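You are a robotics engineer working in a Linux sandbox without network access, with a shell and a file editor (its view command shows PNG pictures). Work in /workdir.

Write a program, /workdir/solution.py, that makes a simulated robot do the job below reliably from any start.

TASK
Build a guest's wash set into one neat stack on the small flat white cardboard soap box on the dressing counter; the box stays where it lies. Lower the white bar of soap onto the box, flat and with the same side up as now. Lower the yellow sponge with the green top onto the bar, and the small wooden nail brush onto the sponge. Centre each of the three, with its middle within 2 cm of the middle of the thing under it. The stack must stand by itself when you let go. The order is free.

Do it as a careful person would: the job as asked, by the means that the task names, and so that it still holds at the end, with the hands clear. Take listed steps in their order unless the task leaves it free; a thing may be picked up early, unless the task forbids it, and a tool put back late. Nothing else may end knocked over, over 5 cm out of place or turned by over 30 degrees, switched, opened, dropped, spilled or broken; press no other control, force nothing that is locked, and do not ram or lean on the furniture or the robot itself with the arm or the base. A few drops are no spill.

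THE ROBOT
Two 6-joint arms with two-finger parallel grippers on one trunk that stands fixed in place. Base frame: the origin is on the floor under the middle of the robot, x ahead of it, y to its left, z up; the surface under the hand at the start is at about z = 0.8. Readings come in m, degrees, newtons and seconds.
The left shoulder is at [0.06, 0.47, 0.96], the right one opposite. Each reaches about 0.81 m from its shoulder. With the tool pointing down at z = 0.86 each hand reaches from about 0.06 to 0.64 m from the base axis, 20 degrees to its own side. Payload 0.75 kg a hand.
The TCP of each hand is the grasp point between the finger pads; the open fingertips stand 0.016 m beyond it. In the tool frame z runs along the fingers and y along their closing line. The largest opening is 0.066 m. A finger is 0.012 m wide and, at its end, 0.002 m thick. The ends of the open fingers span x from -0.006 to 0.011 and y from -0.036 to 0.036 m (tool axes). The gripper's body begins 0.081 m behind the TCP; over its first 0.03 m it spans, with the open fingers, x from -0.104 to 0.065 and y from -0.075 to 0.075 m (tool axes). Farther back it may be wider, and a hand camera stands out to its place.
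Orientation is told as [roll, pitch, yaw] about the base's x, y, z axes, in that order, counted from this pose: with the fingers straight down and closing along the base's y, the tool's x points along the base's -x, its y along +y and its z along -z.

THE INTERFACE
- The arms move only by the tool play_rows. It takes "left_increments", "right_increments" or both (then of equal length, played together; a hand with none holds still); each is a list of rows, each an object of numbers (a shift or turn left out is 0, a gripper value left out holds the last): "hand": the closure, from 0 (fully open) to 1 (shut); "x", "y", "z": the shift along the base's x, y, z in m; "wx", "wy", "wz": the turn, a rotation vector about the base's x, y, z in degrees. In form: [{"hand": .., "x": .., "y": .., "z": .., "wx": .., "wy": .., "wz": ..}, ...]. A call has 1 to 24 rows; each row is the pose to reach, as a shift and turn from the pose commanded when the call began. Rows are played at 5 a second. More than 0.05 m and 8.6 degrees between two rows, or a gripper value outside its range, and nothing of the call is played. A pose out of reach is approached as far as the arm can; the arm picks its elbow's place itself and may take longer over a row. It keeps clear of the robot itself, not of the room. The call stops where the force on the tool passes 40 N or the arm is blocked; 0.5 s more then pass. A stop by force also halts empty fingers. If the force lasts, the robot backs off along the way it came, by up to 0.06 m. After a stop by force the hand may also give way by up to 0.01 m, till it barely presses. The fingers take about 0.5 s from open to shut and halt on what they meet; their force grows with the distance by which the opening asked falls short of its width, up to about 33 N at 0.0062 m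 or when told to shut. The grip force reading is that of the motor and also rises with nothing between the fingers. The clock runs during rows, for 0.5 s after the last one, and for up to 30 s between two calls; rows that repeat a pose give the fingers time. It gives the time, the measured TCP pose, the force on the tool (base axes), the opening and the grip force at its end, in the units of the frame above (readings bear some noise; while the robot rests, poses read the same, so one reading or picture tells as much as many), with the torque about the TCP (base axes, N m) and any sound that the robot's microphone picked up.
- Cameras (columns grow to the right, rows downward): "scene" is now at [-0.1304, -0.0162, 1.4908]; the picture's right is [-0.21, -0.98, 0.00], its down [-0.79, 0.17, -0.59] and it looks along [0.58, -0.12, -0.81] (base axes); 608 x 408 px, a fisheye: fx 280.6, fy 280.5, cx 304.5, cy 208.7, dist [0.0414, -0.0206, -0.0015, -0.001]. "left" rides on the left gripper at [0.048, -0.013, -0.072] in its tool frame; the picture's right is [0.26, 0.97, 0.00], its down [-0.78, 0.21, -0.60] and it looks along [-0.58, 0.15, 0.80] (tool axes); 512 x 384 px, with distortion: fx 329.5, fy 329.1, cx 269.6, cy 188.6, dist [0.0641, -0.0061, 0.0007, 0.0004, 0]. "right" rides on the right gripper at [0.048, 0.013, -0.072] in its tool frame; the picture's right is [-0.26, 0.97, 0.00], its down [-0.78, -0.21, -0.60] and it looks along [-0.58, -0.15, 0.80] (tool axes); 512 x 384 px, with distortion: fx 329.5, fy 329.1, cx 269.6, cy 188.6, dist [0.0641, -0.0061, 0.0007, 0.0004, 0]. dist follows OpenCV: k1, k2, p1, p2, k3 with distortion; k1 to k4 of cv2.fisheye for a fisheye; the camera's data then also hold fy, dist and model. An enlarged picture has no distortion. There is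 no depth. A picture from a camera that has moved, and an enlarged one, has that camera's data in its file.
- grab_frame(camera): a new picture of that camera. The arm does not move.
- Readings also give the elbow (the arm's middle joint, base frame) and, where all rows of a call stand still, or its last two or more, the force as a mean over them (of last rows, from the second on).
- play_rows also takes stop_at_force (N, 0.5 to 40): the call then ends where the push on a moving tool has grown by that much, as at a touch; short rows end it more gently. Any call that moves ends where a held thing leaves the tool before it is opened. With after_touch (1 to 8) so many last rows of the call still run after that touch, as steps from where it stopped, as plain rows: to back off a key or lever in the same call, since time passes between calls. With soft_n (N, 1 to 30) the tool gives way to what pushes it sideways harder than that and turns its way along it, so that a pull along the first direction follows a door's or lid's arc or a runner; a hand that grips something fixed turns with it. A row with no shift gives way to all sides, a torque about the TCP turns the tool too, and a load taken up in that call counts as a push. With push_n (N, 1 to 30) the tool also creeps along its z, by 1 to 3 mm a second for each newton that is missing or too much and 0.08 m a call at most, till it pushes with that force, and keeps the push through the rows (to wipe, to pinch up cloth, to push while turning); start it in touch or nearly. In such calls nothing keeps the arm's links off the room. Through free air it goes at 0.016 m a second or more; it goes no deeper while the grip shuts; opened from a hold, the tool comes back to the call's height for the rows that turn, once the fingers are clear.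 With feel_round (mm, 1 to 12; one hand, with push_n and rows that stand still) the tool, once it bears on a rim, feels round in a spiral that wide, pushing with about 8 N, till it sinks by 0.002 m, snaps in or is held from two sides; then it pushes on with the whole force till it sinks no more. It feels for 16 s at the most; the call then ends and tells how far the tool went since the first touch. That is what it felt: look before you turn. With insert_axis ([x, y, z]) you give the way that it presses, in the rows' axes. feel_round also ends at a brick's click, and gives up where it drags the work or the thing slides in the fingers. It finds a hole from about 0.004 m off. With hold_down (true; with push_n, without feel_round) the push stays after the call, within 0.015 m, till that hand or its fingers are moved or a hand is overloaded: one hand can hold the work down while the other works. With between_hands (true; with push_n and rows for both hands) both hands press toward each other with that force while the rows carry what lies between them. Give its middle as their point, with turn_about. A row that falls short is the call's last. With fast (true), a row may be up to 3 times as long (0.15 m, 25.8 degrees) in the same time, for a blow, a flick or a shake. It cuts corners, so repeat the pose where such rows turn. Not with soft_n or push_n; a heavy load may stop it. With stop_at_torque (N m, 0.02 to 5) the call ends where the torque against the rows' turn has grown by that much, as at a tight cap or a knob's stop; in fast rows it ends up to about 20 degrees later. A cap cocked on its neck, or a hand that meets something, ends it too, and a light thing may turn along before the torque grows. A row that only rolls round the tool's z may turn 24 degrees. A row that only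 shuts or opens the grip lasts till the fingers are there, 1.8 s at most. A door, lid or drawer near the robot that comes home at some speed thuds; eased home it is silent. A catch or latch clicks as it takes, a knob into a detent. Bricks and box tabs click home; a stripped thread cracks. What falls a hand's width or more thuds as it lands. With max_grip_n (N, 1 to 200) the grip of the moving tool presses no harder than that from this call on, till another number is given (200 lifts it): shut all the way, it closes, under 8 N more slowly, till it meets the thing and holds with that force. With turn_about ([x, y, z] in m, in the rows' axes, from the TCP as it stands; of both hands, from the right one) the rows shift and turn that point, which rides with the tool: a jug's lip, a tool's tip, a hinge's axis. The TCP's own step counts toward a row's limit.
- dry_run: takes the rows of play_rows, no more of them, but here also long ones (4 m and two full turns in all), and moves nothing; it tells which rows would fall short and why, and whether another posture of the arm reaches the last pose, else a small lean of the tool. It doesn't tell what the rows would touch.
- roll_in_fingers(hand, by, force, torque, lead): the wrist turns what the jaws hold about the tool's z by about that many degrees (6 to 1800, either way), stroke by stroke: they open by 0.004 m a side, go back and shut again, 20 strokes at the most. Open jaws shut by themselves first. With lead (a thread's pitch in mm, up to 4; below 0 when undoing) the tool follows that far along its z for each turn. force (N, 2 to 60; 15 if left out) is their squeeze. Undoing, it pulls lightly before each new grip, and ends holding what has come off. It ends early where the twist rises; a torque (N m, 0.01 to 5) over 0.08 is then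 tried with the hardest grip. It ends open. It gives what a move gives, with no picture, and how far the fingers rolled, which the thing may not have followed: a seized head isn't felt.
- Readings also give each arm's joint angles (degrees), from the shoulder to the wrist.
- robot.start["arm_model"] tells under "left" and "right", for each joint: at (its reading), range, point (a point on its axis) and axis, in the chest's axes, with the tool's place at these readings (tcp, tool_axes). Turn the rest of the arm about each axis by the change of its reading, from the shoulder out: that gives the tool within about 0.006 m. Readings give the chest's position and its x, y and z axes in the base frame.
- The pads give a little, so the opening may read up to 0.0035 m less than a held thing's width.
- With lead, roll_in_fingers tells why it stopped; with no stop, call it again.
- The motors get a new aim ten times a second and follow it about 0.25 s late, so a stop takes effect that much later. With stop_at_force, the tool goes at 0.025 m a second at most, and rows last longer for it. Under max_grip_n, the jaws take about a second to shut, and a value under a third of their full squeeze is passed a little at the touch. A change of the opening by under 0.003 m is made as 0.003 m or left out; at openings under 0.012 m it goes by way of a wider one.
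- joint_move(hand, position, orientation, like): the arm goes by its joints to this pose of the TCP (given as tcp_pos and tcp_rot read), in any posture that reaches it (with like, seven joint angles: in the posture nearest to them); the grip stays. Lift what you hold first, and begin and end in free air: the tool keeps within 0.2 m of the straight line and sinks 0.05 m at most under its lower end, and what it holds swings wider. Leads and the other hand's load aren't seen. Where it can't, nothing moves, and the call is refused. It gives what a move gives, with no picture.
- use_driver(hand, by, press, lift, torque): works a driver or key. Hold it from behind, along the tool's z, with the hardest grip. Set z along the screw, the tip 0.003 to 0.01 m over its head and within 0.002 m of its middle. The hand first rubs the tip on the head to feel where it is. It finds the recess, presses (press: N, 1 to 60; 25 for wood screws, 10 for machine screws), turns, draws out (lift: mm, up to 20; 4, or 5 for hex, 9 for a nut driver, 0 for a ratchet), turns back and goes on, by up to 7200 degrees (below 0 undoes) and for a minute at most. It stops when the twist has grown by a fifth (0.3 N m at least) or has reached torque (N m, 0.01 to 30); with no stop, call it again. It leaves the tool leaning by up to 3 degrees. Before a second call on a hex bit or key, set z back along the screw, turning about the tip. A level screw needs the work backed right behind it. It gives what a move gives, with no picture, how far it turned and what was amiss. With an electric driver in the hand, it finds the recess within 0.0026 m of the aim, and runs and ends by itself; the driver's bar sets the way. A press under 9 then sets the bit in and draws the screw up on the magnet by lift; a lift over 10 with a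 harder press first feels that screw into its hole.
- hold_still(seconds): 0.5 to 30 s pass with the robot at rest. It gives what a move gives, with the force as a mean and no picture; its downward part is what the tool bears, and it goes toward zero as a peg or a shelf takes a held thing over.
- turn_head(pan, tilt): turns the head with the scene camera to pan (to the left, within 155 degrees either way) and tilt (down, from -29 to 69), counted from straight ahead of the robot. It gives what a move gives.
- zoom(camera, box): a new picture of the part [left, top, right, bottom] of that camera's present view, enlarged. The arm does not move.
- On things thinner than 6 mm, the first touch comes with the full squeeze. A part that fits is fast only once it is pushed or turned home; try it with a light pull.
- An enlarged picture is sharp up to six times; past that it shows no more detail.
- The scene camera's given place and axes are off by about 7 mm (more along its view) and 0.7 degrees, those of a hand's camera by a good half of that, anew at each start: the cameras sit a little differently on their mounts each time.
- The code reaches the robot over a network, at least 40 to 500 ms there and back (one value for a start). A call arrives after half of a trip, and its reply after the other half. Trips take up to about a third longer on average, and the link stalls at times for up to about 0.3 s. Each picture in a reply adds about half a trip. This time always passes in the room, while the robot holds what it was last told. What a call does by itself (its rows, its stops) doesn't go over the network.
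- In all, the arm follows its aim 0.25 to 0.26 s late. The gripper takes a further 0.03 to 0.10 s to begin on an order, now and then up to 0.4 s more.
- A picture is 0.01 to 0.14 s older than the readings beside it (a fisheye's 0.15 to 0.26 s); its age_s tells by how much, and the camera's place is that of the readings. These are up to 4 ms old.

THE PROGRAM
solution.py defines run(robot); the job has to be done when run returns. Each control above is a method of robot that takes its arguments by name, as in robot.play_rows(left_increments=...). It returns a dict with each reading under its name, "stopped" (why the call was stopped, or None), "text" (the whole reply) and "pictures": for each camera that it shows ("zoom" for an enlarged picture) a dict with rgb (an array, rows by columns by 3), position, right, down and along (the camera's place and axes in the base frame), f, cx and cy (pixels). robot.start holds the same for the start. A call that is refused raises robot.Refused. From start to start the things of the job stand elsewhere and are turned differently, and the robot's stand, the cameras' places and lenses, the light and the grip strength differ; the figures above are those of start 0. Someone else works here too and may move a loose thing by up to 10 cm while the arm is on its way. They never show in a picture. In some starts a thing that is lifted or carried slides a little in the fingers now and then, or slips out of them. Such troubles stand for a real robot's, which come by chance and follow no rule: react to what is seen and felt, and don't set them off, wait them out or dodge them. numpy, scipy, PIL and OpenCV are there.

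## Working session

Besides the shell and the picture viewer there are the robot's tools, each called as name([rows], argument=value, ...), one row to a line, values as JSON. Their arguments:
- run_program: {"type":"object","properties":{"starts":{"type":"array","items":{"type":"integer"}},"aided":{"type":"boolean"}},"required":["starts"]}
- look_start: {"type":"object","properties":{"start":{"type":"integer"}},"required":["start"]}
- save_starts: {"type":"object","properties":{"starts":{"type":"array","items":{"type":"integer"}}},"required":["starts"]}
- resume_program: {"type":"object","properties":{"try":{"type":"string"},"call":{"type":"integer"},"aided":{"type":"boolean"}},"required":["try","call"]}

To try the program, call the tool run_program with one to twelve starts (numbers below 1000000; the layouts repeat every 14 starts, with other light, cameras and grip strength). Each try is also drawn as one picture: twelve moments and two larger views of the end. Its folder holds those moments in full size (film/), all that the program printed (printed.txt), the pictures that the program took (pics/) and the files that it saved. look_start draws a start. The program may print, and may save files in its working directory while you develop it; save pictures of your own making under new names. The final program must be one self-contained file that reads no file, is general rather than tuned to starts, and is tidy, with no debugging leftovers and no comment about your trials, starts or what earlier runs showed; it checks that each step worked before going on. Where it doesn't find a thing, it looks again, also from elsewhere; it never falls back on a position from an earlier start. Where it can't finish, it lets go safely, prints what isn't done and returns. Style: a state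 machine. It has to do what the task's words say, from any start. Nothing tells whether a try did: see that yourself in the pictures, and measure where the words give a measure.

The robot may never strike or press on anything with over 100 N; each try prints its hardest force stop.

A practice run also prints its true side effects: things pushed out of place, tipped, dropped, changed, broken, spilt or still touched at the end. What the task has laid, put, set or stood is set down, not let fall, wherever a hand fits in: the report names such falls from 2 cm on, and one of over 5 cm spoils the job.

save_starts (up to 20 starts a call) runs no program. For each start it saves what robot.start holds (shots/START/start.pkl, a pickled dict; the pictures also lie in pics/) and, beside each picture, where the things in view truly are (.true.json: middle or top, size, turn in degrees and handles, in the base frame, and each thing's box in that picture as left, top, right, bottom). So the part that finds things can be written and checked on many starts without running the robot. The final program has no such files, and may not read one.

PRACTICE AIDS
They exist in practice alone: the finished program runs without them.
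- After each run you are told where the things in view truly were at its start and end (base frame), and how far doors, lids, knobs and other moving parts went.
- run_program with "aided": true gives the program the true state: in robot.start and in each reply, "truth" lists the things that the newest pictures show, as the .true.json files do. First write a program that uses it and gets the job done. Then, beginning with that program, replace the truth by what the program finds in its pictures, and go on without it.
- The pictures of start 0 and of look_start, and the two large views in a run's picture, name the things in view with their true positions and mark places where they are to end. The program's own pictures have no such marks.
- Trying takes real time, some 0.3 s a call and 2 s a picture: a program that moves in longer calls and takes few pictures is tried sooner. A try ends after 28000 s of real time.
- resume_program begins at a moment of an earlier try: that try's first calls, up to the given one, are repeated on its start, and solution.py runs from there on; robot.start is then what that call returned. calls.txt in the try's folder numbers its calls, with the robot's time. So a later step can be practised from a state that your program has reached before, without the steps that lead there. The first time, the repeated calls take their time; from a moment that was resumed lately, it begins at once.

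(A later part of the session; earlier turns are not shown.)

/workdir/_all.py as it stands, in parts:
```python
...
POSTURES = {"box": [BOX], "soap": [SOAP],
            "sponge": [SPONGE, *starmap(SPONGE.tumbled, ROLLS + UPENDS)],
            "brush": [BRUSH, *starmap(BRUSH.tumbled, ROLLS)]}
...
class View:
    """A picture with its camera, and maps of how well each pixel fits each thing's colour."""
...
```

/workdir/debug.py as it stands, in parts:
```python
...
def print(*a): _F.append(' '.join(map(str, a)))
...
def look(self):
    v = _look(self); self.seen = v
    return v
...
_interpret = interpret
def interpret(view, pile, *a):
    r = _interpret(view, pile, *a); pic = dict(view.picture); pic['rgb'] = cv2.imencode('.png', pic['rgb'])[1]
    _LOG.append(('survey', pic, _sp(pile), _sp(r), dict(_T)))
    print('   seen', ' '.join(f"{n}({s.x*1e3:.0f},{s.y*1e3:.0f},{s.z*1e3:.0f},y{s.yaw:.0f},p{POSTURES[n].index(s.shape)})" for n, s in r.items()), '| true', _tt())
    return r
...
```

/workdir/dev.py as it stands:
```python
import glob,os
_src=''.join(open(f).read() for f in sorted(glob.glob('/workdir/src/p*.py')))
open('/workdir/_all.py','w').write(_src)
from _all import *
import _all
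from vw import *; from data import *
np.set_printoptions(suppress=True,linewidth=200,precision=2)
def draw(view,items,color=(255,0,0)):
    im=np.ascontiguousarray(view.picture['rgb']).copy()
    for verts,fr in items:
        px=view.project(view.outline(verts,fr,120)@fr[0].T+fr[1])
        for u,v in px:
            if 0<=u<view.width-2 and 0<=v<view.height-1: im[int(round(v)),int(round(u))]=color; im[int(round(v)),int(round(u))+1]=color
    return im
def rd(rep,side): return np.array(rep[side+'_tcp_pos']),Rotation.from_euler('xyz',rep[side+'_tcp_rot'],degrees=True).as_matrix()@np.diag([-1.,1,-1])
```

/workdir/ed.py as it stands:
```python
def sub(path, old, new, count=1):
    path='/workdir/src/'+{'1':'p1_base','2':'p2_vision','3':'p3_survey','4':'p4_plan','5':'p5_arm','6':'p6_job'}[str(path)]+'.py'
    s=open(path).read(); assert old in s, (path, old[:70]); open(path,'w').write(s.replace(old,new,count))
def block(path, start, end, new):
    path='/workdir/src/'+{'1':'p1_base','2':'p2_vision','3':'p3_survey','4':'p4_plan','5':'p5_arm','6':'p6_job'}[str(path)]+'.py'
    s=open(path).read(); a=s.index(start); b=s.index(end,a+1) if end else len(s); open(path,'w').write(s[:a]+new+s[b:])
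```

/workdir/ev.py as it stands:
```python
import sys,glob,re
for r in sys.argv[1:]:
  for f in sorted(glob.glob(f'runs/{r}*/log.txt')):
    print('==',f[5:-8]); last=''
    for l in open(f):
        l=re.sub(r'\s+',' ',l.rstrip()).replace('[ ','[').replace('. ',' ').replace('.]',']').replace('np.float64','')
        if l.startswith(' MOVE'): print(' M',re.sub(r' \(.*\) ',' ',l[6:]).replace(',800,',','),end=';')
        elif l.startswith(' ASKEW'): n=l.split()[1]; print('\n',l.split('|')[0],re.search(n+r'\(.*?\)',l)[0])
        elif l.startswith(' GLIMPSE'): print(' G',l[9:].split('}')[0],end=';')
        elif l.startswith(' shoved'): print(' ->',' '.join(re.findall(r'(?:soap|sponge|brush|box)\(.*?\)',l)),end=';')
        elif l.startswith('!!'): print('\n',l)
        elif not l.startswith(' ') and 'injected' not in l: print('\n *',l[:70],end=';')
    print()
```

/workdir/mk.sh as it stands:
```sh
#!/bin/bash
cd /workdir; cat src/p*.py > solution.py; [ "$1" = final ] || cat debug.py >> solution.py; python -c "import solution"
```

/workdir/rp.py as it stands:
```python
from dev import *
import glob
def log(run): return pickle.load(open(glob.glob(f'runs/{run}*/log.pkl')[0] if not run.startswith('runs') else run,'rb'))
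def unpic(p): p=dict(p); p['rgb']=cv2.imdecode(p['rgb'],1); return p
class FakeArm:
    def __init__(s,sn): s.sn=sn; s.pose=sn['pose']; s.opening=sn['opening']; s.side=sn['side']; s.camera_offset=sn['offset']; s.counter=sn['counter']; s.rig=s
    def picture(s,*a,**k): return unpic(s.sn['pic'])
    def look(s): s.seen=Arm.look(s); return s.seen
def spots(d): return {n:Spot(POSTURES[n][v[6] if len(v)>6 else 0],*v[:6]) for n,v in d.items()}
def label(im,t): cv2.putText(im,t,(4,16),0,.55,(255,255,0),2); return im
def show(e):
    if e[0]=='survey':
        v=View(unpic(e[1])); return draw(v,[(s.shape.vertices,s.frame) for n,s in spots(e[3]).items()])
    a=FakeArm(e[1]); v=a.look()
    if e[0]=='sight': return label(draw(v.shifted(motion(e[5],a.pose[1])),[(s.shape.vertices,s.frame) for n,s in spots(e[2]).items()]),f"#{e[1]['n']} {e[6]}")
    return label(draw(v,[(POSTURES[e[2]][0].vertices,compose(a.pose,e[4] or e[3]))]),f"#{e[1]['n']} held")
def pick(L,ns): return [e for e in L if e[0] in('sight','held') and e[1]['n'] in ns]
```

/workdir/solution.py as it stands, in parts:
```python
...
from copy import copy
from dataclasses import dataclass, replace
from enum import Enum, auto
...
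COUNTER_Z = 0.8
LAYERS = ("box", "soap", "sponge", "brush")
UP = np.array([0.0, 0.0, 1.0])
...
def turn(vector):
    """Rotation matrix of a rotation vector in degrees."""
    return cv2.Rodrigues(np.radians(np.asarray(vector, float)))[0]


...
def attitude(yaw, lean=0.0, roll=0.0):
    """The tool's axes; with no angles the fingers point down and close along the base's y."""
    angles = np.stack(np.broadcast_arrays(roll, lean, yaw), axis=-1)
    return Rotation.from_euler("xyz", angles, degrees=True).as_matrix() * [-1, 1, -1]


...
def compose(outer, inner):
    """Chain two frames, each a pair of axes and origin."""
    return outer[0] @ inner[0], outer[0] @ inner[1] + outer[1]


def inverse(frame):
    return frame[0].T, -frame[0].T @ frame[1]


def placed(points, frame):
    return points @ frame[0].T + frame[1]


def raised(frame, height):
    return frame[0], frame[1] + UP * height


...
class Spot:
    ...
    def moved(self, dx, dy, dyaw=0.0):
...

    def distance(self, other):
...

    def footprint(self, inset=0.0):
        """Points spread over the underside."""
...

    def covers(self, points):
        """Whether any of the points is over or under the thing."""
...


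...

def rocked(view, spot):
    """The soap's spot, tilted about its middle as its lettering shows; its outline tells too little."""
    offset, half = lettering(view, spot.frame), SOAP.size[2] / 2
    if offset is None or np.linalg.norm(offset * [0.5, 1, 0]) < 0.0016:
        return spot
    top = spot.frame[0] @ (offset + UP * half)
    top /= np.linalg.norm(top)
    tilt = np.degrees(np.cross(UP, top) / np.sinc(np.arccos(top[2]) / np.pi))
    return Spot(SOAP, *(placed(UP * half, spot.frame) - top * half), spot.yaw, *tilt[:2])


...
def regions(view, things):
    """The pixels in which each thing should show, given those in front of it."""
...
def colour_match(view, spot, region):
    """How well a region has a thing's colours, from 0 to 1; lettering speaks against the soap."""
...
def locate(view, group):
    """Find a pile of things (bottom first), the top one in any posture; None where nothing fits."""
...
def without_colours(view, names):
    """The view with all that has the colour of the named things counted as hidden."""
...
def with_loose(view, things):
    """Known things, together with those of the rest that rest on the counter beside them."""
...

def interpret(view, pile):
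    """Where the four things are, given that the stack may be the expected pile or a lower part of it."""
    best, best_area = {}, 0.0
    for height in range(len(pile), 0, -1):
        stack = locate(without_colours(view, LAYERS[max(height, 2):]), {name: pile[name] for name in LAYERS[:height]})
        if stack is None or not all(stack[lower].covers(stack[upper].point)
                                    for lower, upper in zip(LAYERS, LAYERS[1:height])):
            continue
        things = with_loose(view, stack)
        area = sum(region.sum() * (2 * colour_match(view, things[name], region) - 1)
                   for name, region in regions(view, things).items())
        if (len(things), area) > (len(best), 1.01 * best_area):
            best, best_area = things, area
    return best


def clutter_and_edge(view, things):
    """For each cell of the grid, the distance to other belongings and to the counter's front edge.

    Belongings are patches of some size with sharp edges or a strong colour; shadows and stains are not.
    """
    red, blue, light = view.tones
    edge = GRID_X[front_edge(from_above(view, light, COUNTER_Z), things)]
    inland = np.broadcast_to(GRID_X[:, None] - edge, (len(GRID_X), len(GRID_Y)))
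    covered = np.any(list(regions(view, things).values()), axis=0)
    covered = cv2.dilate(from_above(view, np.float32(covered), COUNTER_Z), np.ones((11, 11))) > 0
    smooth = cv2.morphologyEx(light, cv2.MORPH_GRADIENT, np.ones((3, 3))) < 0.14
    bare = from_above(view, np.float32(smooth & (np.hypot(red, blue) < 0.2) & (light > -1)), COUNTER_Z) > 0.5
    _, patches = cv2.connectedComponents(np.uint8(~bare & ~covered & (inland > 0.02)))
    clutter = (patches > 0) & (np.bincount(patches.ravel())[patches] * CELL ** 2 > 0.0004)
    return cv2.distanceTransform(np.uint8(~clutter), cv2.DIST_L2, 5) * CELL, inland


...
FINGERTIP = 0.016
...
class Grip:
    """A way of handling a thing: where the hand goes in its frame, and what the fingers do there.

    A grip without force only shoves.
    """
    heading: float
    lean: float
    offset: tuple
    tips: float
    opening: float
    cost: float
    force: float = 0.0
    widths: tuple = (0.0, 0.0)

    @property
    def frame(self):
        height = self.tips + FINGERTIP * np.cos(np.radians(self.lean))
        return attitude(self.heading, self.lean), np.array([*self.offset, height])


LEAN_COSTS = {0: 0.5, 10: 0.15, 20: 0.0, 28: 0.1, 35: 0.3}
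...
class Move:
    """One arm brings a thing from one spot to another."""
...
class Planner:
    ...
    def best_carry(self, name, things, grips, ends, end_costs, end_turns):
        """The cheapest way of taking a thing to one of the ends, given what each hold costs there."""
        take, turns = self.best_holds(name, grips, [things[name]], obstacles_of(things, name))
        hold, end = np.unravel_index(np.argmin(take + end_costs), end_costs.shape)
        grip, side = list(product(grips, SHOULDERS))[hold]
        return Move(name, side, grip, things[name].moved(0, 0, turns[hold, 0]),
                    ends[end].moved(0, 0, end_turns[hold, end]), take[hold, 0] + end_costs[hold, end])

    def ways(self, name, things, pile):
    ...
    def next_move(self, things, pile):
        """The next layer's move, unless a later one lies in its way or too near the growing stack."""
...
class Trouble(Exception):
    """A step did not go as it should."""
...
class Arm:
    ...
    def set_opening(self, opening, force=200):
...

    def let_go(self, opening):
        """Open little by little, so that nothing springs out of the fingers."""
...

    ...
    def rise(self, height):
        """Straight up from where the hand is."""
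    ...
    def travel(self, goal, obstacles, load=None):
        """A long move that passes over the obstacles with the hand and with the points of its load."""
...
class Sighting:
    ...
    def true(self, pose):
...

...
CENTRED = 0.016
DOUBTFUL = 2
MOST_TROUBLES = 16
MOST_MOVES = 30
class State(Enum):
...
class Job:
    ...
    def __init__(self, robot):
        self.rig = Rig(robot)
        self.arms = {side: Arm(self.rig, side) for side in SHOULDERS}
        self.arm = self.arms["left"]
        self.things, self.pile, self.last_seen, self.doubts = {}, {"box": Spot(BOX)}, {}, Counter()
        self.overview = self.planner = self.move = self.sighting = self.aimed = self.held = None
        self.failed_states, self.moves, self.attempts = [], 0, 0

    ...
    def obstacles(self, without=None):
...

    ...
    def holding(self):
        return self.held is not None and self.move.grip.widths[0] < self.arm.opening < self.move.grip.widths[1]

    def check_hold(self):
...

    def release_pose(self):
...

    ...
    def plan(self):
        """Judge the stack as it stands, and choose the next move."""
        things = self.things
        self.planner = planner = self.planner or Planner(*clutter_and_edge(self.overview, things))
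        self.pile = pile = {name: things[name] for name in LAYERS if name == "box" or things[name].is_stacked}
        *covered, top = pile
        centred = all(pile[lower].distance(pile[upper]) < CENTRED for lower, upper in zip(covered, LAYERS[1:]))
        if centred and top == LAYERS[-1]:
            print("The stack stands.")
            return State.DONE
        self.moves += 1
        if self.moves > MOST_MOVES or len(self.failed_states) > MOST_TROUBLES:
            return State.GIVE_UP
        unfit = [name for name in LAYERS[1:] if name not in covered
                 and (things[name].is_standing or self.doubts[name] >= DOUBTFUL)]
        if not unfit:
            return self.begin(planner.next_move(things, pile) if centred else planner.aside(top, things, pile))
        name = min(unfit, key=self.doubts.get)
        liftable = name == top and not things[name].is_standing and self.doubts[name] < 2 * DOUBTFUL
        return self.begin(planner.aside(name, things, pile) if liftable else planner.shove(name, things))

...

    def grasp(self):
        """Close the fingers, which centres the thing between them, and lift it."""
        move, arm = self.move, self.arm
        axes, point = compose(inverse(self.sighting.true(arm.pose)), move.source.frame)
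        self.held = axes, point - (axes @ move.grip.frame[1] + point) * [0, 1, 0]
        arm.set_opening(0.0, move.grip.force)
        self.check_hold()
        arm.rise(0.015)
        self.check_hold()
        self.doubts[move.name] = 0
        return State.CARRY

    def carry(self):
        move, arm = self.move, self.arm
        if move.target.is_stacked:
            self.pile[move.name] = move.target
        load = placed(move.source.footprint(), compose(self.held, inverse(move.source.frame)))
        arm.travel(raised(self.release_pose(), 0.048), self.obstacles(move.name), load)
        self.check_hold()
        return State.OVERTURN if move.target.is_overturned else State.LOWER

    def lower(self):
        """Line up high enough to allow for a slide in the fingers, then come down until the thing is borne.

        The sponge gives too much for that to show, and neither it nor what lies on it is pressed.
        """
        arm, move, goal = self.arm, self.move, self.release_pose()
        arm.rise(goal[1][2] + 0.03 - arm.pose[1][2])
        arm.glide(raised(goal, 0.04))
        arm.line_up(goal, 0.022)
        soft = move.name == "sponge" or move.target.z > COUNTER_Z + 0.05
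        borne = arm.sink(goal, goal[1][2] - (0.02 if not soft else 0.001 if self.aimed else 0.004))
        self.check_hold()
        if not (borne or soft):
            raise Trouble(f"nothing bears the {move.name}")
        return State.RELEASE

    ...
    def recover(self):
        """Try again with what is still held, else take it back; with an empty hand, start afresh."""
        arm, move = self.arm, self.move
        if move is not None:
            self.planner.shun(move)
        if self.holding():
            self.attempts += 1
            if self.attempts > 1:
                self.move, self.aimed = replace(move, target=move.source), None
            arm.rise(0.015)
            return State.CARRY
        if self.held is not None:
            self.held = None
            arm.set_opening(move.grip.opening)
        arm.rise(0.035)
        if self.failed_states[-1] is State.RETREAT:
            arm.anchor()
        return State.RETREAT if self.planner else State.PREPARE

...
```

```bash
cd /workdir && cp -r src src_v21 && cat > /tmp/e.py <<'E'
from ed import *
sub(1,"from dataclasses import dataclass, replace","from dataclasses import dataclass, field, replace")
sub(4,"""    widths: tuple = (0.0, 0.0)

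    @property
    def frame(self):
        height = self.tips + FINGERTIP * np.cos(np.radians(self.lean))
        return attitude(self.heading, self.lean), np.array([*self.offset, height])
""","""    widths: tuple = (0.0, 0.0)
    flip: float = field(default=0.0, compare=False)

    @property
    def frame(self):
        height = self.tips + FINGERTIP * np.cos(np.radians(self.lean))
        return attitude(self.heading + self.flip, self.lean), turn(UP * self.flip) @ [*self.offset, height]
""")
sub(4,"""        return Move(name, side, grip, things[name].moved(0, 0, turns[hold, 0]),
                    ends[end].moved(0, 0, end_turns[hold, end]), take[hold, 0] + end_costs[hold, end])
""","""        target = ends[end].moved(0, 0, end_turns[hold, end] - turns[hold, 0])
        return Move(name, side, replace(grip, flip=turns[hold, 0]), things[name], target,
                    take[hold, 0] + end_costs[hold, end])
""")
block(3,"def interpret(","def clutter_and_edge",'''def interpret(view, pile):
    """Where the four things are: the stack is the expected pile, a lower part of it, or its top alone on the box."""
    stacks = [list(pile)[:height] for height in range(len(pile), 0, -1)]
    if len(pile) > 2:
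        stacks.append(["box", list(pile)[-1]])
    best, best_area = {}, 0.0
    for names in stacks:
        floors = COUNTER_Z + np.cumsum([0, *(pile[name].shape.size[2] for name in names)])
        stack = locate(without_colours(view, {"sponge", "brush"} - set(names)),
                       {name: replace(pile[name], z=floor) for name, floor in zip(names, floors)})
        if stack is None or not all(stack[lower].covers(stack[upper].point) for lower, upper in zip(names, names[1:])):
            continue
        things = with_loose(view, stack)
        area = sum(region.sum() * (2 * colour_match(view, things[name], region) - 1)
                   for name, region in regions(view, things).items())
        if (len(things), area) > (len(best), 1.01 * best_area):
            best, best_area = things, area
    return best


''')
sub(6,"""        centred = all(pile[lower].distance(pile[upper]) < CENTRED for lower, upper in zip(covered, LAYERS[1:]))
        if centred and top == LAYERS[-1]:""","""        sound = all(upper in pile and pile[lower].distance(pile[upper]) < CENTRED
                    for lower, upper in zip(covered, LAYERS[1:]))
        if sound and top == LAYERS[-1]:""")
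sub(6,"planner.next_move(things, pile) if centred else","planner.next_move(things, pile) if sound else")
sub(6,"self.overview = self.planner = self.move = self.sighting = self.aimed = self.held = None","self.overview = self.planner = self.move = self.sighting = self.aimed = self.held = self.seat = None")
sub(6,"""        return self.held is not None and self.move.grip.widths[0] < self.arm.opening < self.move.grip.widths[1]
""","""        return self.held is not None and self.arm.opening > EMPTY
""")
sub(6,"DOUBTFUL = 2\n","EMPTY = 0.008\nDOUBTFUL = 2\n")
block(6,"    def grasp(self):","    def lower(self):",'''    def grasp(self):
        """Close the fingers, which centres the thing between them, and lift it."""
        move, arm = self.move, self.arm
        axes, point = compose(inverse(self.sighting.true(arm.pose)), move.source.frame)
        arm.set_opening(0.0, move.grip.force)
        if not move.grip.widths[0] < arm.opening < move.grip.widths[1]:
            arm.let_go(move.grip.opening)
            raise Trouble(f"the fingers do not close on the {move.name}")
        self.held = axes, point - (axes @ move.grip.frame[1] + point) * [0, 1, 0]
        self.seat = arm.look().maps["sponge"] if move.name == "sponge" else None
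        arm.rise(0.015)
        self.check_hold()
        self.doubts[move.name] = 0
        return State.CARRY

    def carry(self):
        """Bring the thing over its place. The sponge may swing about its corner, and then is unfit for the stack."""
        move, arm = self.move, self.arm
        if move.target.is_stacked:
            self.pile[move.name] = move.target
        load = placed(move.source.footprint(), compose(self.held, inverse(move.source.frame)))
        arm.travel(raised(self.release_pose(), 0.048), self.obstacles(move.name), load)
        self.check_hold()
        if self.aimed and self.seat is not None and overlap(self.seat, arm.look().maps["sponge"]) < 0.8:
            self.attempts += 1
            raise Trouble("the sponge has swung in the fingers")
        return State.OVERTURN if move.target.is_overturned else State.LOWER

''')
sub(6,"""        if self.holding():
            self.attempts += 1
""","""        if self.held is not None:
            arm.set_opening(0.0, move.grip.force)
        if self.holding():
            self.attempts += 1
""")
sub(2,'''def rocked(view, spot):''','''def overlap(first, second):
    """How far two maps agree, from 0 to 1."""
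    return np.minimum(first, second).sum() / max(np.maximum(first, second).sum(), 1.0)


def rocked(view, spot):''')
E
python /tmp/e.py; cat >> debug.py <<'E'
_overlap = overlap
def overlap(a, b):
    r = _overlap(a, b); print('   overlap', round(float(r), 2)); return r
E
./mk.sh; grep -n "without_colours\|pile_below" solution.py; cat t_sv.py
```

```text
550:def without_colours(view, names):
584:        stack = locate(without_colours(view, {"sponge", "brush"} - set(names)),
756:def pile_below(pile, name):
844:        shape, pile = things[name].shape, pile_below(pile, name)
900:        return sum(self.take_cost(name, {**things, **pile_below(pile, name)}) for name in things if name not in pile)
from rp import *
import sys,glob
redo='-r' in sys.argv
for r in [a for a in sys.argv[1:] if a[0]!='-']:
  for f in sorted(glob.glob(f'runs/{r}*/log.pkl')):
    out=[]; last=None
    for e in log(f):
        if e[0]!='survey' or len(e[2])<2: continue
        S=interpret(View(unpic(e[1])),spots(e[2])) if redo else spots(e[3]); T=e[4]
        if 'box' not in S: out.append('none'); continue
        n=[k for k in LAYERS if k in S and (k=='box' or S[k].z>.81)]
        if n==last: continue
        last=n; F=turn(UP*T['box'][1])
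        out.append(' '.join('%s(%.0f,%.0f)'%(k[:3],*(((S[k].point-S['box'].point)-(T[k][0]-T['box'][0]))@F*1e3)[:2]) for k in n[1:]))
    print(f[5:-8],' | '.join(out))
```

```bash
cd /workdir && cat > t_sv2.py <<'E'
from rp import *
import sys,time
for r in sys.argv[1:]:
    r,_,ks=r.partition(':'); S=[e for e in log(r) if e[0]=='survey']
    for k in (map(int,ks.split(',')) if ks else range(len(S))):
        e=S[k]; t=time.time(); R=interpret(View(unpic(e[1])),spots(e[2]))
        print(r,k,'%.0fs'%(time.time()-t),' '.join(f"{n[:3]}({s.z*1e3:.0f},p{POSTURES[n].index(s.shape)},{np.linalg.norm((s.point-e[4][n][0])[:2])*1e3:.0f})" for n,s in R.items()))
E
python t_sv2.py 023:3,4,5,6 017_start35 017_start39
```

```text
023 3 1s box(800,p0,7) soa(834,p0,8) spo(800,p1,10) bru(800,p0,9)
023 4 1s box(800,p0,7) soa(834,p0,7) spo(800,p1,10) bru(800,p0,9)
023 5 8s box(800,p0,7) spo(834,p1,7) soa(800,p0,6) bru(800,p0,8)
023 6 6s box(800,p0,6) spo(834,p1,7) soa(800,p0,6) bru(800,p0,8)
017_start35 0 1s box(800,p0,7) soa(800,p0,8) spo(800,p0,7) bru(800,p0,5)
017_start35 1 1s box(800,p0,6) soa(834,p0,7) spo(800,p0,8) bru(800,p0,5)
017_start35 2 10s box(800,p0,5) soa(834,p0,6) spo(864,p0,7) bru(800,p0,5)
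017_start35 3 10s box(800,p0,5) soa(834,p0,6) spo(864,p0,7) bru(800,p0,5)
017_start35 4 11s box(800,p0,5) soa(834,p0,6) spo(864,p0,6) bru(896,p0,12)
017_start39 0 1s box(800,p0,5) soa(800,p0,6) spo(800,p0,8) bru(800,p0,5)
017_start39 1 1s box(800,p0,6) soa(800,p0,6) spo(800,p0,8) bru(800,p0,6)
017_start39 2 1s box(800,p0,5) soa(834,p0,5) spo(800,p0,8) bru(800,p0,6)
017_start39 3 7s box(800,p0,5) soa(834,p0,6) spo(864,p0,5) bru(800,p0,6)
017_start39 4 11s box(800,p0,5) soa(834,p0,5) spo(864,p0,5) bru(896,p0,6)
```

run_program(starts=[40,41,42,43,44,45,46,47], aided=true)

```text
start 40: the program ran to its end; ended at 409 s after 300 calls; force stops 0; side effects: none; picture: runs/024_start40/film.png
truly, at the start (base frame, m): bar of soap middle [0.415, 0.026, 0.815], turned 0.0 degrees; soap box middle [0.533, 0.174, 0.817], turned -120.0 degrees; sponge middle [0.408, 0.171, 0.816]; nail brush middle [0.429, -0.072, 0.817], turned 0.0 degrees; silver bangle middle [0.635, -0.085, 0.806], turned -90.0 degrees; wide counter drawer middle [0.541, -0.14, 0.685], slid to 0.0 (shut 0.0, open 0.41); gold ring middle [0.67, 0.03, 0.807], turned -90.0 degrees; trinket dish middle [0.67, 0.03, 0.809], turned -90.0 degrees; comb middle [0.69, -0.215, 0.802], turned -52.0 degrees
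truly, at the end (base frame, m): bar of soap middle [0.534, 0.175, 0.849], turned -120.0 degrees; soap box middle [0.533, 0.174, 0.817], turned -120.0 degrees; sponge middle [0.538, 0.176, 0.88]; nail brush middle [0.545, 0.174, 0.912], turned -122.0 degrees; lid middle [0.675, -0.375, 0.848], turned -80.0 degrees; powder brush middle [0.7, 0.44, 0.873], turned -90.0 degrees; pink hair roller middle [0.67, -0.5, 0.834], turned -90.0 degrees; pink hair roller middle [0.655, -0.565, 0.834], turned -90.0 degrees; body butter jar middle [0.675, -0.375, 0.825], turned -80.0 degrees
truly, parts that move: wide counter drawer slides from 0 (shut) to 410 (open) mm: 0 at the start, 0 to 0 on the way, 0 at the end; dryer switch slides from 0 (shut) to 14 (open) mm: -0 at the start, -0 to -0 on the way, -0 at the end; top middle drawer slides from 0 (shut) to 410 (open) mm: 0 at the start, 0 to 0 on the way, 0 at the end; cleaner start key slides from 0 (shut) to 2 (open) mm: -0 at the start, -0 to -0 on the way, -0 at the end; jewelry cleaner lid turns from 0 (shut) to 104 (open) degrees: -0 at the start, -0 to -0 on the way, -0 at the end; second middle drawer slides from 0 (shut) to 410 (open) mm: 0 at the start, 0 to 0 on the way, 0 at the end; toothbrush button slides from 0 (shut) to 2 (open) mm: -0 at the start, -0 to -0 on the way, -0 at the end
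AIM: the left hand fell short; CARRY: the left hand fell short; The stack stands. soap(-1,0,32,y0,t0) sponge(-3,3,31,y-2,t+4) brush(-2,7,32,y0,t11)

start 41: the program ran to its end; ended at 1560 s after 1071 calls; force stops 0; side effects: none; picture: runs/024_start41/film.png
truly, at the start (base frame, m): bar of soap middle [0.497, -0.058, 0.815], turned 0.0 degrees; soap box middle [0.478, 0.134, 0.817], turned 95.0 degrees; sponge middle [0.314, 0.242, 0.816]; nail brush middle [0.386, -0.03, 0.817], turned 0.0 degrees; silver bangle middle [0.585, -0.135, 0.806], turned -90.0 degrees; gold ring middle [0.62, -0.02, 0.807], turned -90.0 degrees; trinket dish middle [0.62, -0.02, 0.809], turned -90.0 degrees; dryer switch middle [0.652, 0.171, 0.847], slid to -0.0 (shut 0.0, open 0.014); wide counter drawer middle [0.491, -0.19, 0.685], slid to 0.0 (shut 0.0, open 0.41); powder brush middle [0.65, 0.39, 0.873], turned -90.0 degrees; top middle drawer middle [0.492, 0.28, 0.667], slid to 0.0 (shut 0.0, open 0.41); comb middle [0.64, -0.265, 0.802], turned -52.0 degrees; plum hair dryer middle [0.687, 0.227, 0.833], turned -90.0 degrees
truly, at the end (base frame, m): bar of soap middle [0.474, 0.135, 0.849], turned 95.0 degrees; soap box middle [0.477, 0.135, 0.817], turned 95.0 degrees; sponge middle [0.467, 0.14, 0.879]; nail brush middle [0.469, 0.144, 0.912], turned -82.0 degrees; lid middle [0.625, -0.425, 0.848], turned -80.0 degrees; powder brush middle [0.65, 0.39, 0.873], turned -90.0 degrees; body butter jar middle [0.625, -0.425, 0.825], turned -80.0 degrees; pink hair roller middle [0.62, -0.55, 0.834], turned -90.0 degrees; pink hair roller middle [0.605, -0.615, 0.834], turned -90.0 degrees; toothbrush head middle [0.714, -0.395, 0.992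], turned -90.0 degrees; toothbrush button middle [0.7, -0.395, 0.904], slid to -0.0 (shut 0.0, open 0.002); top middle drawer middle [0.492, 0.28, 0.667], slid to 0.0 (shut 0.0, open 0.41); comb middle [0.64, -0.265, 0.802], turned -52.0 degrees; electric toothbrush middle [0.715, -0.395, 0.884], turned -90.0 degrees
truly, parts that move: dryer switch slides from 0 (shut) to 14 (open) mm: -0 at the start, -0 to -0 on the way, -0 at the end; wide counter drawer slides from 0 (shut) to 410 (open) mm: 0 at the start, 0 to 0 on the way, 0 at the end; top middle drawer slides from 0 (shut) to 410 (open) mm: 0 at the start, 0 to 0 on the way, 0 at the end; toothbrush button slides from 0 (shut) to 2 (open) mm: -0 at the start, -0 to -0 on the way, -0 at the end; cleaner start key slides from 0 (shut) to 2 (open) mm: -0 at the start, -0 to -0 on the way, -0 at the end; jewelry cleaner lid turns from 0 (shut) to 104 (open) degrees: -0 at the start, -0 to -0 on the way, -0 at the end; second middle drawer slides from 0 (shut) to 410 (open) mm: 0 at the start, 0 to 0 on the way, 0 at the end
APPROACH: the brush has moved; APPROACH: the brush has moved; APPROACH: the soap has moved; APPROACH: the soap has moved; SHOVE: the box is not where it was; SHOVE: the box is not where it was; The stack stands. soap(0,3,32,y0,t0) sponge(6,7,30,y2,t+3) brush(4,-2,33,y1,t173)

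start 42: the program ran to its end; ended at 495 s after 326 calls; force stops 0; side effects: none; picture: runs/024_start42/film.png
truly, at the start (base frame, m): bar of soap middle [0.478, 0.004, 0.815], turned 0.0 degrees; soap box middle [0.483, 0.173, 0.817], turned -104.0 degrees; sponge middle [0.364, 0.212, 0.816]; nail brush middle [0.344, 0.008, 0.817], turned 0.0 degrees; silver bangle middle [0.585, -0.135, 0.806], turned -90.0 degrees; gold ring middle [0.62, -0.02, 0.807], turned -90.0 degrees; trinket dish middle [0.62, -0.02, 0.809], turned -90.0 degrees; dryer switch middle [0.652, 0.171, 0.847], slid to -0.0 (shut 0.0, open 0.014)
truly, at the end (base frame, m): bar of soap middle [0.484, 0.17, 0.849], turned -104.0 degrees; soap box middle [0.483, 0.173, 0.817], turned -104.0 degrees; sponge middle [0.483, 0.17, 0.88]; nail brush middle [0.487, 0.17, 0.912], turned -103.0 degrees; lid middle [0.625, -0.425, 0.848], turned -80.0 degrees; powder brush middle [0.65, 0.39, 0.873], turned -90.0 degrees; body butter jar middle [0.625, -0.425, 0.825], turned -80.0 degrees; pink hair roller middle [0.62, -0.55, 0.834], turned -90.0 degrees; pink hair roller middle [0.605, -0.615, 0.834], turned -90.0 degrees; toothbrush head middle [0.714, -0.395, 0.992], turned -90.0 degrees; top middle drawer middle [0.492, 0.28, 0.667], slid to 0.0 (shut 0.0, open 0.41); comb middle [0.64, -0.265, 0.802], turned -52.0 degrees; electric toothbrush middle [0.715, -0.395, 0.884], turned -90.0 degrees
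truly, parts that move: dryer switch slides from 0 (shut) to 14 (open) mm: -0 at the start, -0 to -0 on the way, -0 at the end; top middle drawer slides from 0 (shut) to 410 (open) mm: 0 at the start, 0 to 0 on the way, 0 at the end; toothbrush button slides from 0 (shut) to 2 (open) mm: -0 at the start, -0 to -0 on the way, -0 at the end; wide counter drawer slides from 0 (shut) to 410 (open) mm: 0 at the start, 0 to 0 on the way, 0 at the end; cleaner start key slides from 0 (shut) to 2 (open) mm: -0 at the start, -0 to -0 on the way, -0 at the end; jewelry cleaner lid turns from 0 (shut) to 104 (open) degrees: -0 at the start, -0 to -0 on the way, -0 at the end; second middle drawer slides from 0 (shut) to 410 (open) mm: 0 at the start, 0 to 0 on the way, 0 at the end
CARRY: the sponge has swung in the fingers; The stack stands. soap(3,2,32,y0,t0) sponge(0,-1,31,y0,t+1) brush(-1,4,32,y1,t5)

start 43: the program ran to its end; ended at 355 s after 292 calls; force stops 0; side effects: none; picture: runs/024_start43/film.png
truly, at the start (base frame, m): bar of soap middle [0.402, -0.04, 0.815], turned 0.0 degrees; soap box middle [0.489, 0.145, 0.817], turned 80.0 degrees; sponge middle [0.32, 0.25, 0.816]; nail brush middle [0.435, -0.107, 0.817], turned 0.0 degrees; silver bangle middle [0.585, -0.135, 0.806], turned -90.0 degrees; gold ring middle [0.62, -0.02, 0.807], turned -90.0 degrees; trinket dish middle [0.62, -0.02, 0.809], turned -90.0 degrees; wide counter drawer middle [0.491, -0.19, 0.685], slid to 0.0 (shut 0.0, open 0.41); powder brush middle [0.65, 0.39, 0.873], turned -90.0 degrees; dryer switch middle [0.652, 0.171, 0.847], slid to -0.0 (shut 0.0, open 0.014); comb middle [0.64, -0.265, 0.802], turned -52.0 degrees; top middle drawer middle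 [0.492, 0.28, 0.667], slid to 0.0 (shut 0.0, open 0.41)
truly, at the end (base frame, m): bar of soap middle [0.491, 0.144, 0.849], turned -99.0 degrees; soap box middle [0.489, 0.145, 0.817], turned 80.0 degrees; sponge middle [0.489, 0.141, 0.881]; nail brush middle [0.505, 0.142, 0.911], turned 86.0 degrees; lid middle [0.625, -0.425, 0.848], turned -80.0 degrees; powder brush middle [0.65, 0.39, 0.873], turned -90.0 degrees; body butter jar middle [0.625, -0.425, 0.825], turned -80.0 degrees; pink hair roller middle [0.62, -0.55, 0.834], turned -90.0 degrees; pink hair roller middle [0.605, -0.615, 0.834], turned -90.0 degrees; toothbrush head middle [0.714, -0.395, 0.992], turned -90.0 degrees; toothbrush button middle [0.7, -0.395, 0.904], slid to -0.0 (shut 0.0, open 0.002); top middle drawer middle [0.492, 0.28, 0.667], slid to 0.0 (shut 0.0, open 0.41); comb middle [0.64, -0.265, 0.802], turned -52.0 degrees
truly, parts that move: wide counter drawer slides from 0 (shut) to 410 (open) mm: 0 at the start, 0 to 0 on the way, 0 at the end; dryer switch slides from 0 (shut) to 14 (open) mm: -0 at the start, -0 to -0 on the way, -0 at the end; top middle drawer slides from 0 (shut) to 410 (open) mm: 0 at the start, 0 to 0 on the way, 0 at the end; toothbrush button slides from 0 (shut) to 2 (open) mm: -0 at the start, -0 to -0 on the way, -0 at the end; cleaner start key slides from 0 (shut) to 2 (open) mm: -0 at the start, -0 to -0 on the way, -0 at the end; jewelry cleaner lid turns from 0 (shut) to 104 (open) degrees: -0 at the start, -0 to -0 on the way, -0 at the end; second middle drawer slides from 0 (shut) to 410 (open) mm: 0 at the start, 0 to 0 on the way, 0 at the end
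The stack stands. soap(1,2,32,y1,t0) sponge(3,-2,32,y10,t+6) brush(-3,16,30,y-5,t12)

start 44: the program ran to its end; ended at 415 s after 336 calls; force stops 0; side effects: none; picture: runs/024_start44/film.png
truly, at the start (base frame, m): bar of soap middle [0.404, -0.082, 0.815], turned 0.0 degrees; soap box middle [0.486, 0.136, 0.817], turned 104.0 degrees; sponge middle [0.326, 0.235, 0.816]; nail brush middle [0.416, -0.015, 0.817], turned 0.0 degrees; dryer switch middle [0.652, 0.171, 0.847], slid to -0.0 (shut 0.0, open 0.014); powder brush middle [0.65, 0.39, 0.873], turned -90.0 degrees; top middle drawer middle [0.492, 0.28, 0.667], slid to 0.0 (shut 0.0, open 0.41); plum hair dryer middle [0.687, 0.227, 0.833], turned -90.0 degrees; silver bangle middle [0.585, -0.135, 0.806], turned -90.0 degrees; gold ring middle [0.62, -0.02, 0.807], turned -90.0 degrees; trinket dish middle [0.62, -0.02, 0.809], turned -90.0 degrees; wide counter drawer middle [0.491, -0.19, 0.685], slid to 0.0 (shut 0.0, open 0.41)
truly, at the end (base frame, m): bar of soap middle [0.484, 0.135, 0.849], turned 105.0 degrees; soap box middle [0.486, 0.136, 0.817], turned 104.0 degrees; sponge middle [0.485, 0.137, 0.879]; nail brush middle [0.484, 0.142, 0.912], turned 106.0 degrees; lid middle [0.625, -0.425, 0.848], turned -80.0 degrees; powder brush middle [0.65, 0.39, 0.873], turned -90.0 degrees; body butter jar middle [0.625, -0.425, 0.825], turned -80.0 degrees; pink hair roller middle [0.62, -0.55, 0.834], turned -90.0 degrees; pink hair roller middle [0.605, -0.615, 0.834], turned -90.0 degrees; toothbrush head middle [0.714, -0.395, 0.992], turned -90.0 degrees; toothbrush button middle [0.7, -0.395, 0.904], slid to -0.0 (shut 0.0, open 0.002); top middle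 drawer middle [0.492, 0.28, 0.667], slid to 0.0 (shut 0.0, open 0.41); comb middle [0.64, -0.265, 0.802], turned -52.0 degrees; electric toothbrush middle [0.715, -0.395, 0.884], turned -90.0 degrees
truly, parts that move: dryer switch slides from 0 (shut) to 14 (open) mm: -0 at the start, -0 to -0 on the way, -0 at the end; top middle drawer slides from 0 (shut) to 410 (open) mm: 0 at the start, 0 to 0 on the way, 0 at the end; wide counter drawer slides from 0 (shut) to 410 (open) mm: 0 at the start, 0 to 0 on the way, 0 at the end; toothbrush button slides from 0 (shut) to 2 (open) mm: -0 at the start, -0 to -0 on the way, -0 at the end; cleaner start key slides from 0 (shut) to 2 (open) mm: -0 at the start, -0 to -0 on the way, -0 at the end; jewelry cleaner lid turns from 0 (shut) to 104 (open) degrees: -0 at the start, -0 to -0 on the way, -0 at the end; second middle drawer slides from 0 (shut) to 410 (open) mm: 0 at the start, 0 to 0 on the way, 0 at the end
The stack stands. soap(-0,2,32,y1,t0) sponge(2,-1,30,y1,t+1) brush(5,-0,33,y-0,t2)

start 45: the program ran to its end; ended at 962 s after 750 calls; force stops 0; side effects: none; picture: runs/024_start45/film.png
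truly, at the start (base frame, m): bar of soap middle [0.497, -0.085, 0.815], turned 0.0 degrees; soap box middle [0.433, 0.138, 0.817], turned -76.0 degrees; sponge middle [0.404, 0.03, 0.816]; nail brush middle [0.363, -0.12, 0.817], turned 0.0 degrees; silver bangle middle [0.585, -0.185, 0.806], turned -90.0 degrees; gold ring middle [0.62, -0.07, 0.807], turned -90.0 degrees; trinket dish middle [0.62, -0.07, 0.809], turned -90.0 degrees; wide counter drawer middle [0.491, -0.24, 0.685], slid to 0.0 (shut 0.0, open 0.41); comb middle [0.64, -0.315, 0.802], turned -52.0 degrees; lid middle [0.625, -0.475, 0.848], turned -80.0 degrees; body butter jar middle [0.625, -0.475, 0.825], turned -80.0 degrees; electric toothbrush middle [0.715, -0.445, 0.884], turned -90.0 degrees; dryer switch middle [0.652, 0.121, 0.847], slid to -0.0 (shut 0.0, open 0.014)
truly, at the end (base frame, m): bar of soap middle [0.441, 0.141, 0.849], turned -72.0 degrees; soap box middle [0.437, 0.14, 0.817], turned -72.0 degrees; sponge middle [0.435, 0.131, 0.88]; nail brush middle [0.444, 0.13, 0.913], turned 105.0 degrees; lid middle [0.625, -0.475, 0.848], turned -80.0 degrees; powder brush middle [0.65, 0.34, 0.873], turned -90.0 degrees; body butter jar middle [0.625, -0.475, 0.825], turned -80.0 degrees; toothbrush head middle [0.714, -0.445, 0.992], turned -90.0 degrees; pink hair roller middle [0.62, -0.6, 0.834], turned -90.0 degrees; comb middle [0.64, -0.315, 0.802], turned -52.0 degrees; silver bangle middle [0.585, -0.185, 0.806], turned -90.0 degrees; pink hair roller middle [0.605, -0.665, 0.834], turned -90.0 degrees; wide counter drawer middle [0.491, -0.24, 0.685], slid to 0.0 (shut 0.0, open 0.41)
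truly, parts that move: wide counter drawer slides from 0 (shut) to 410 (open) mm: 0 at the start, 0 to 0 on the way, 0 at the end; dryer switch slides from 0 (shut) to 14 (open) mm: -0 at the start, -0 to -0 on the way, -0 at the end; cleaner start key slides from 0 (shut) to 2 (open) mm: -0 at the start, -0 to -0 on the way, -0 at the end; jewelry cleaner lid turns from 0 (shut) to 104 (open) degrees: -0 at the start, -0 to -0 on the way, -0 at the end; top middle drawer slides from 0 (shut) to 410 (open) mm: 0 at the start, 0 to 0 on the way, 0 at the end; second middle drawer slides from 0 (shut) to 410 (open) mm: 0 at the start, 0 to 0 on the way, 0 at the end; toothbrush button slides from 0 (shut) to 2 (open) mm: -0 at the start, -0 to -0 on the way, -0 at the end
CARRY: a move was stopped: stopped in row 16 (; The stack stands. soap(0,4,32,y0,t0) sponge(8,-9,31,y-3,t+1) brush(4,8,33,y0,t88)

start 46: the program ran to its end; ended at 403 s after 293 calls; force stops 0; side effects: none; picture: runs/024_start46/film.png
truly, at the start (base frame, m): bar of soap middle [0.518, 0.018, 0.815], turned 0.0 degrees; soap box middle [0.507, 0.116, 0.817], turned 149.0 degrees; sponge middle [0.467, 0.239, 0.816]; nail brush middle [0.416, -0.106, 0.817], turned 0.0 degrees; silver bangle middle [0.635, -0.135, 0.806], turned -90.0 degrees; wide counter drawer middle [0.541, -0.19, 0.685], slid to 0.0 (shut 0.0, open 0.41); gold ring middle [0.67, -0.02, 0.807], turned -90.0 degrees; trinket dish middle [0.67, -0.02, 0.809], turned -90.0 degrees; comb middle [0.69, -0.265, 0.802], turned -52.0 degrees; dryer switch middle [0.702, 0.171, 0.847], slid to -0.0 (shut 0.0, open 0.014); powder brush middle [0.7, 0.39, 0.873], turned -90.0 degrees
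truly, at the end (base frame, m): bar of soap middle [0.508, 0.119, 0.849], turned -31.0 degrees; soap box middle [0.507, 0.116, 0.817], turned 149.0 degrees; sponge middle [0.511, 0.126, 0.879]; nail brush middle [0.511, 0.129, 0.912], turned -24.0 degrees; lid middle [0.675, -0.425, 0.848], turned -80.0 degrees; powder brush middle [0.7, 0.39, 0.873], turned -90.0 degrees; body butter jar middle [0.675, -0.425, 0.825], turned -80.0 degrees; pink hair roller middle [0.67, -0.55, 0.834], turned -90.0 degrees; pink hair roller middle [0.655, -0.615, 0.834], turned -90.0 degrees
truly, parts that move: wide counter drawer slides from 0 (shut) to 410 (open) mm: 0 at the start, 0 to 0 on the way, 0 at the end; dryer switch slides from 0 (shut) to 14 (open) mm: -0 at the start, -0 to -0 on the way, -0 at the end; top middle drawer slides from 0 (shut) to 410 (open) mm: 0 at the start, 0 to 0 on the way, 0 at the end; cleaner start key slides from 0 (shut) to 2 (open) mm: -0 at the start, -0 to -0 on the way, -0 at the end; jewelry cleaner lid turns from 0 (shut) to 104 (open) degrees: -0 at the start, -0 to -0 on the way, -0 at the end; second middle drawer slides from 0 (shut) to 410 (open) mm: 0 at the start, 0 to 0 on the way, 0 at the end; toothbrush button slides from 0 (shut) to 2 (open) mm: -0 at the start, -0 to -0 on the way, -0 at the end
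The stack stands. soap(-1,3,32,y0,t0) sponge(-1,8,30,y-4,t+5) brush(-2,3,33,y11,t11)

start 47: the program ran to its end; ended at 476 s after 339 calls; force stops 0; side effects: none; picture: runs/024_start47/film.png
truly, at the start (base frame, m): bar of soap middle [0.437, -0.055, 0.815], turned 0.0 degrees; soap box middle [0.497, 0.147, 0.817], turned 102.0 degrees; sponge middle [0.361, 0.099, 0.816]; nail brush middle [0.368, 0.029, 0.817], turned 0.0 degrees; silver bangle middle [0.585, -0.135, 0.806], turned -90.0 degrees; gold ring middle [0.62, -0.02, 0.807], turned -90.0 degrees; trinket dish middle [0.62, -0.02, 0.809], turned -90.0 degrees; wide counter drawer middle [0.491, -0.19, 0.685], slid to 0.0 (shut 0.0, open 0.41); dryer switch middle [0.652, 0.171, 0.847], slid to -0.0 (shut 0.0, open 0.014); comb middle [0.64, -0.265, 0.802], turned -52.0 degrees; top middle drawer middle [0.492, 0.28, 0.667], slid to 0.0 (shut 0.0, open 0.41); powder brush middle [0.65, 0.39, 0.873], turned -90.0 degrees
truly, at the end (base frame, m): bar of soap middle [0.498, 0.146, 0.849], turned 104.0 degrees; soap box middle [0.497, 0.147, 0.817], turned 102.0 degrees; sponge middle [0.494, 0.152, 0.879]; nail brush middle [0.496, 0.146, 0.912], turned -75.0 degrees; lid middle [0.625, -0.425, 0.848], turned -80.0 degrees; powder brush middle [0.65, 0.39, 0.873], turned -90.0 degrees; body butter jar middle [0.625, -0.425, 0.825], turned -80.0 degrees; pink hair roller middle [0.62, -0.55, 0.834], turned -90.0 degrees; pink hair roller middle [0.605, -0.615, 0.834], turned -90.0 degrees; toothbrush head middle [0.714, -0.395, 0.992], turned -90.0 degrees; top middle drawer middle [0.492, 0.28, 0.667], slid to 0.0 (shut 0.0, open 0.41); comb middle [0.64, -0.265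, 0.802], turned -52.0 degrees
truly, parts that move: wide counter drawer slides from 0 (shut) to 410 (open) mm: 0 at the start, 0 to 0 on the way, 0 at the end; dryer switch slides from 0 (shut) to 14 (open) mm: -0 at the start, -0 to -0 on the way, -0 at the end; top middle drawer slides from 0 (shut) to 410 (open) mm: 0 at the start, 0 to 0 on the way, 0 at the end; cleaner start key slides from 0 (shut) to 2 (open) mm: -0 at the start, -0 to -0 on the way, -0 at the end; jewelry cleaner lid turns from 0 (shut) to 104 (open) degrees: -0 at the start, -0 to -0 on the way, -0 at the end; second middle drawer slides from 0 (shut) to 410 (open) mm: 0 at the start, 0 to 0 on the way, 0 at the end
The stack stands. soap(-1,-1,32,y2,t0) sponge(7,2,30,y7,t+3) brush(-6,-0,33,y-6,t6)
```

```bash
cd /workdir && python ev.py 024 | cut -c1-700; grep -h overlap runs/024*/log.txt | tr -d '\n'
```

```text
== 024_start40
 M soap left 0 20 c2 (503,167,834,y-121); M sponge left 45 13 c1 (503,168,864,y-122); M brush right 0 20 c6 (385,-70,y90); M brush left 0 35 c4 (506,169,896,y57);
 * AIM: the left hand fell short; M brush left 0 35 c5 (506,169,896,y-124);
 * CARRY: the left hand fell short;
 * The stack stands.;
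== 024_start41
 M soap right 0 28 c5 (355,80,y90); M soap left 0 20 c2 (484,146,834,y96); M sponge left -45 13 c1 (484,145,864,y-84); M brush left 0 28 c2 (480,146,896,y-81); M brush-p1 left 0 10 c7 (497,189,896,y100);
 * APPROACH: the brush has moved; M brush-p1 left 0 10 c8 (497,189,896,y102);
 * APPROACH: the brush has moved; M brush-SHOVE-p1 left 90 35 c1 (355,58,y59); -> soap(495,157,849,y96,t0) box(478,134,817,y95,t0) sponge(485,177,879,y-80,t+5) brush(361,41,817,y57,t180); M sponge left -45 13 c5 (370,215,y-90); M soap left 0 0 c32 (484,146,834,y-84);
 * APPROACH: the soap has moved; M soap left 0 0 c33 (484,146,834,y-84);
 * APPROACH: the soap has moved; M soap-SHOVE left 0 20 c27 (520,260,y101);
 * SHOVE: the box is not where it was; M soap-SHOVE left 0 20 c28 (520,260,y101);
 * SHOVE: the box is not where it was; M soap-SHOVE left 0 20 c30 (520,260,y101); -> soap(472,229,815,y75,t0) box(477,135,817,y95,t0) sponge(370,205,816,y-98,t+0) brush(361,41,817,y57,t180); M soap left 0 20 c6 (483,146,834,y95); M sponge left -45 13 c1 (482,146,864,y95); M brush-p1 left 0 20 c5 (476,147,896,y-84); M brush-p1 left 0 20 c13 (355,-40,y-90); M sponge left -45 13 c5 (370,125,y90); M sponge left -45 13 c1 (482,146,864,y-85); M brush-p1 left 0 20 c5 (481,150,896,y99);
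 * The stack stands.;
== 024_start42
 M soap left 0 28 c3 (491,171,834,y-104); M sponge left 45 13 c1 (491,171,864,y-103);
 * CARRY: the sponge has swung in the fingers; M sponge left 45 13 c1 (491,171,864,y-103); M brush left 0 20 c2 (491,168,896,y-104);
 * The stack stands.;
== 024_start43
 M brush right 0 20 c11 (325,80,y90); M soap left 0 28 c3 (474,138,834,y-101); M sponge left -45 13 c1 (472,138,864,y-97); M brush left 0 20 c2 (471,136,896,y84);
 * The stack stands.;
== 024_start44
 M brush right 0 20 c10 (355,50,y90); M soap right 0 20 c6 (355,-85,y90); M soap left 0 28 c2 (487,146,834,y105); M sponge left -45 13 c1 (486,146,864,y-75); M brush left 0 20 c2 (487,148,896,y107);
 * The stack stands.;
== 024_start45
 M soap right 0 28 c8 (325,125,y90); M soap left 0 20 c2 (425,131,834,y-76); M sponge left 45 13 c6 (355,275,y90); M sponge left -45 13 c1 (426,131,864,y104); M brush right 0 20 c5 (340,-55,y-90); M brush left 0 20 c2 (424,132,896,y109); M sponge-SHOVE-p3 left 180 0 c16 (422,4,y116); -> soap(435,137,849,y-75,t11) box(433,138,817,y-76,t0) sponge(410,27,833,y97,t+16) brush(325,81,818,y-50,t90); M sponge-SHOVE-p2 left 270 35 c11 (302,5,y-83); -> soap(435,137,849,y-75,t11) box(433,138,817,y-76,t0) sponge(335,30,832,y-122,t+16) brush(294,94,818,y-50,t90); G True {'sponge': 2; M sponge-SHOVE right 180 35 c2 (382,65,y45); -> soap(438,139,849,y-72,t11) box(437,140,817,y-72,t0) sponge(371,66,816,y-12
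 * CARRY: a move was stopped: stopped in row 16 (right hand): the held th; M sponge-p1 left -45 13 c1 (429,133,864,y-71); M brush-p3 left 0 10 c5 (429,124,896,y-76);
 * The stack stands.;
== 024_start46
 M soap left 0 35 c11 (487,102,834,y-31); M sponge left 45 13 c1 (487,102,864,y148); M brush right 0 20 c10 (415,-10,y0); M brush left 0 28 c7 (484,104,896,y-20);
 * The stack stands.;
== 024_start47
 M soap right 0 20 c6 (370,-70,y90); M soap left 0 28 c2 (506,149,834,y103); M sponge left 45 13 c5 (370,245,y-90); M sponge left -45 13 c1 (506,149,864,y103); M brush left 0 20 c2 (505,154,896,y-74);
 * The stack stands.;
   overlap 0.93   overlap 0.94   overlap 0.93   overlap 0.96   overlap 0.42   overlap 0.95   overlap 0.96   overlap 0.96   overlap 0.96   overlap 0.86   overlap 0.97   overlap 0.95
```

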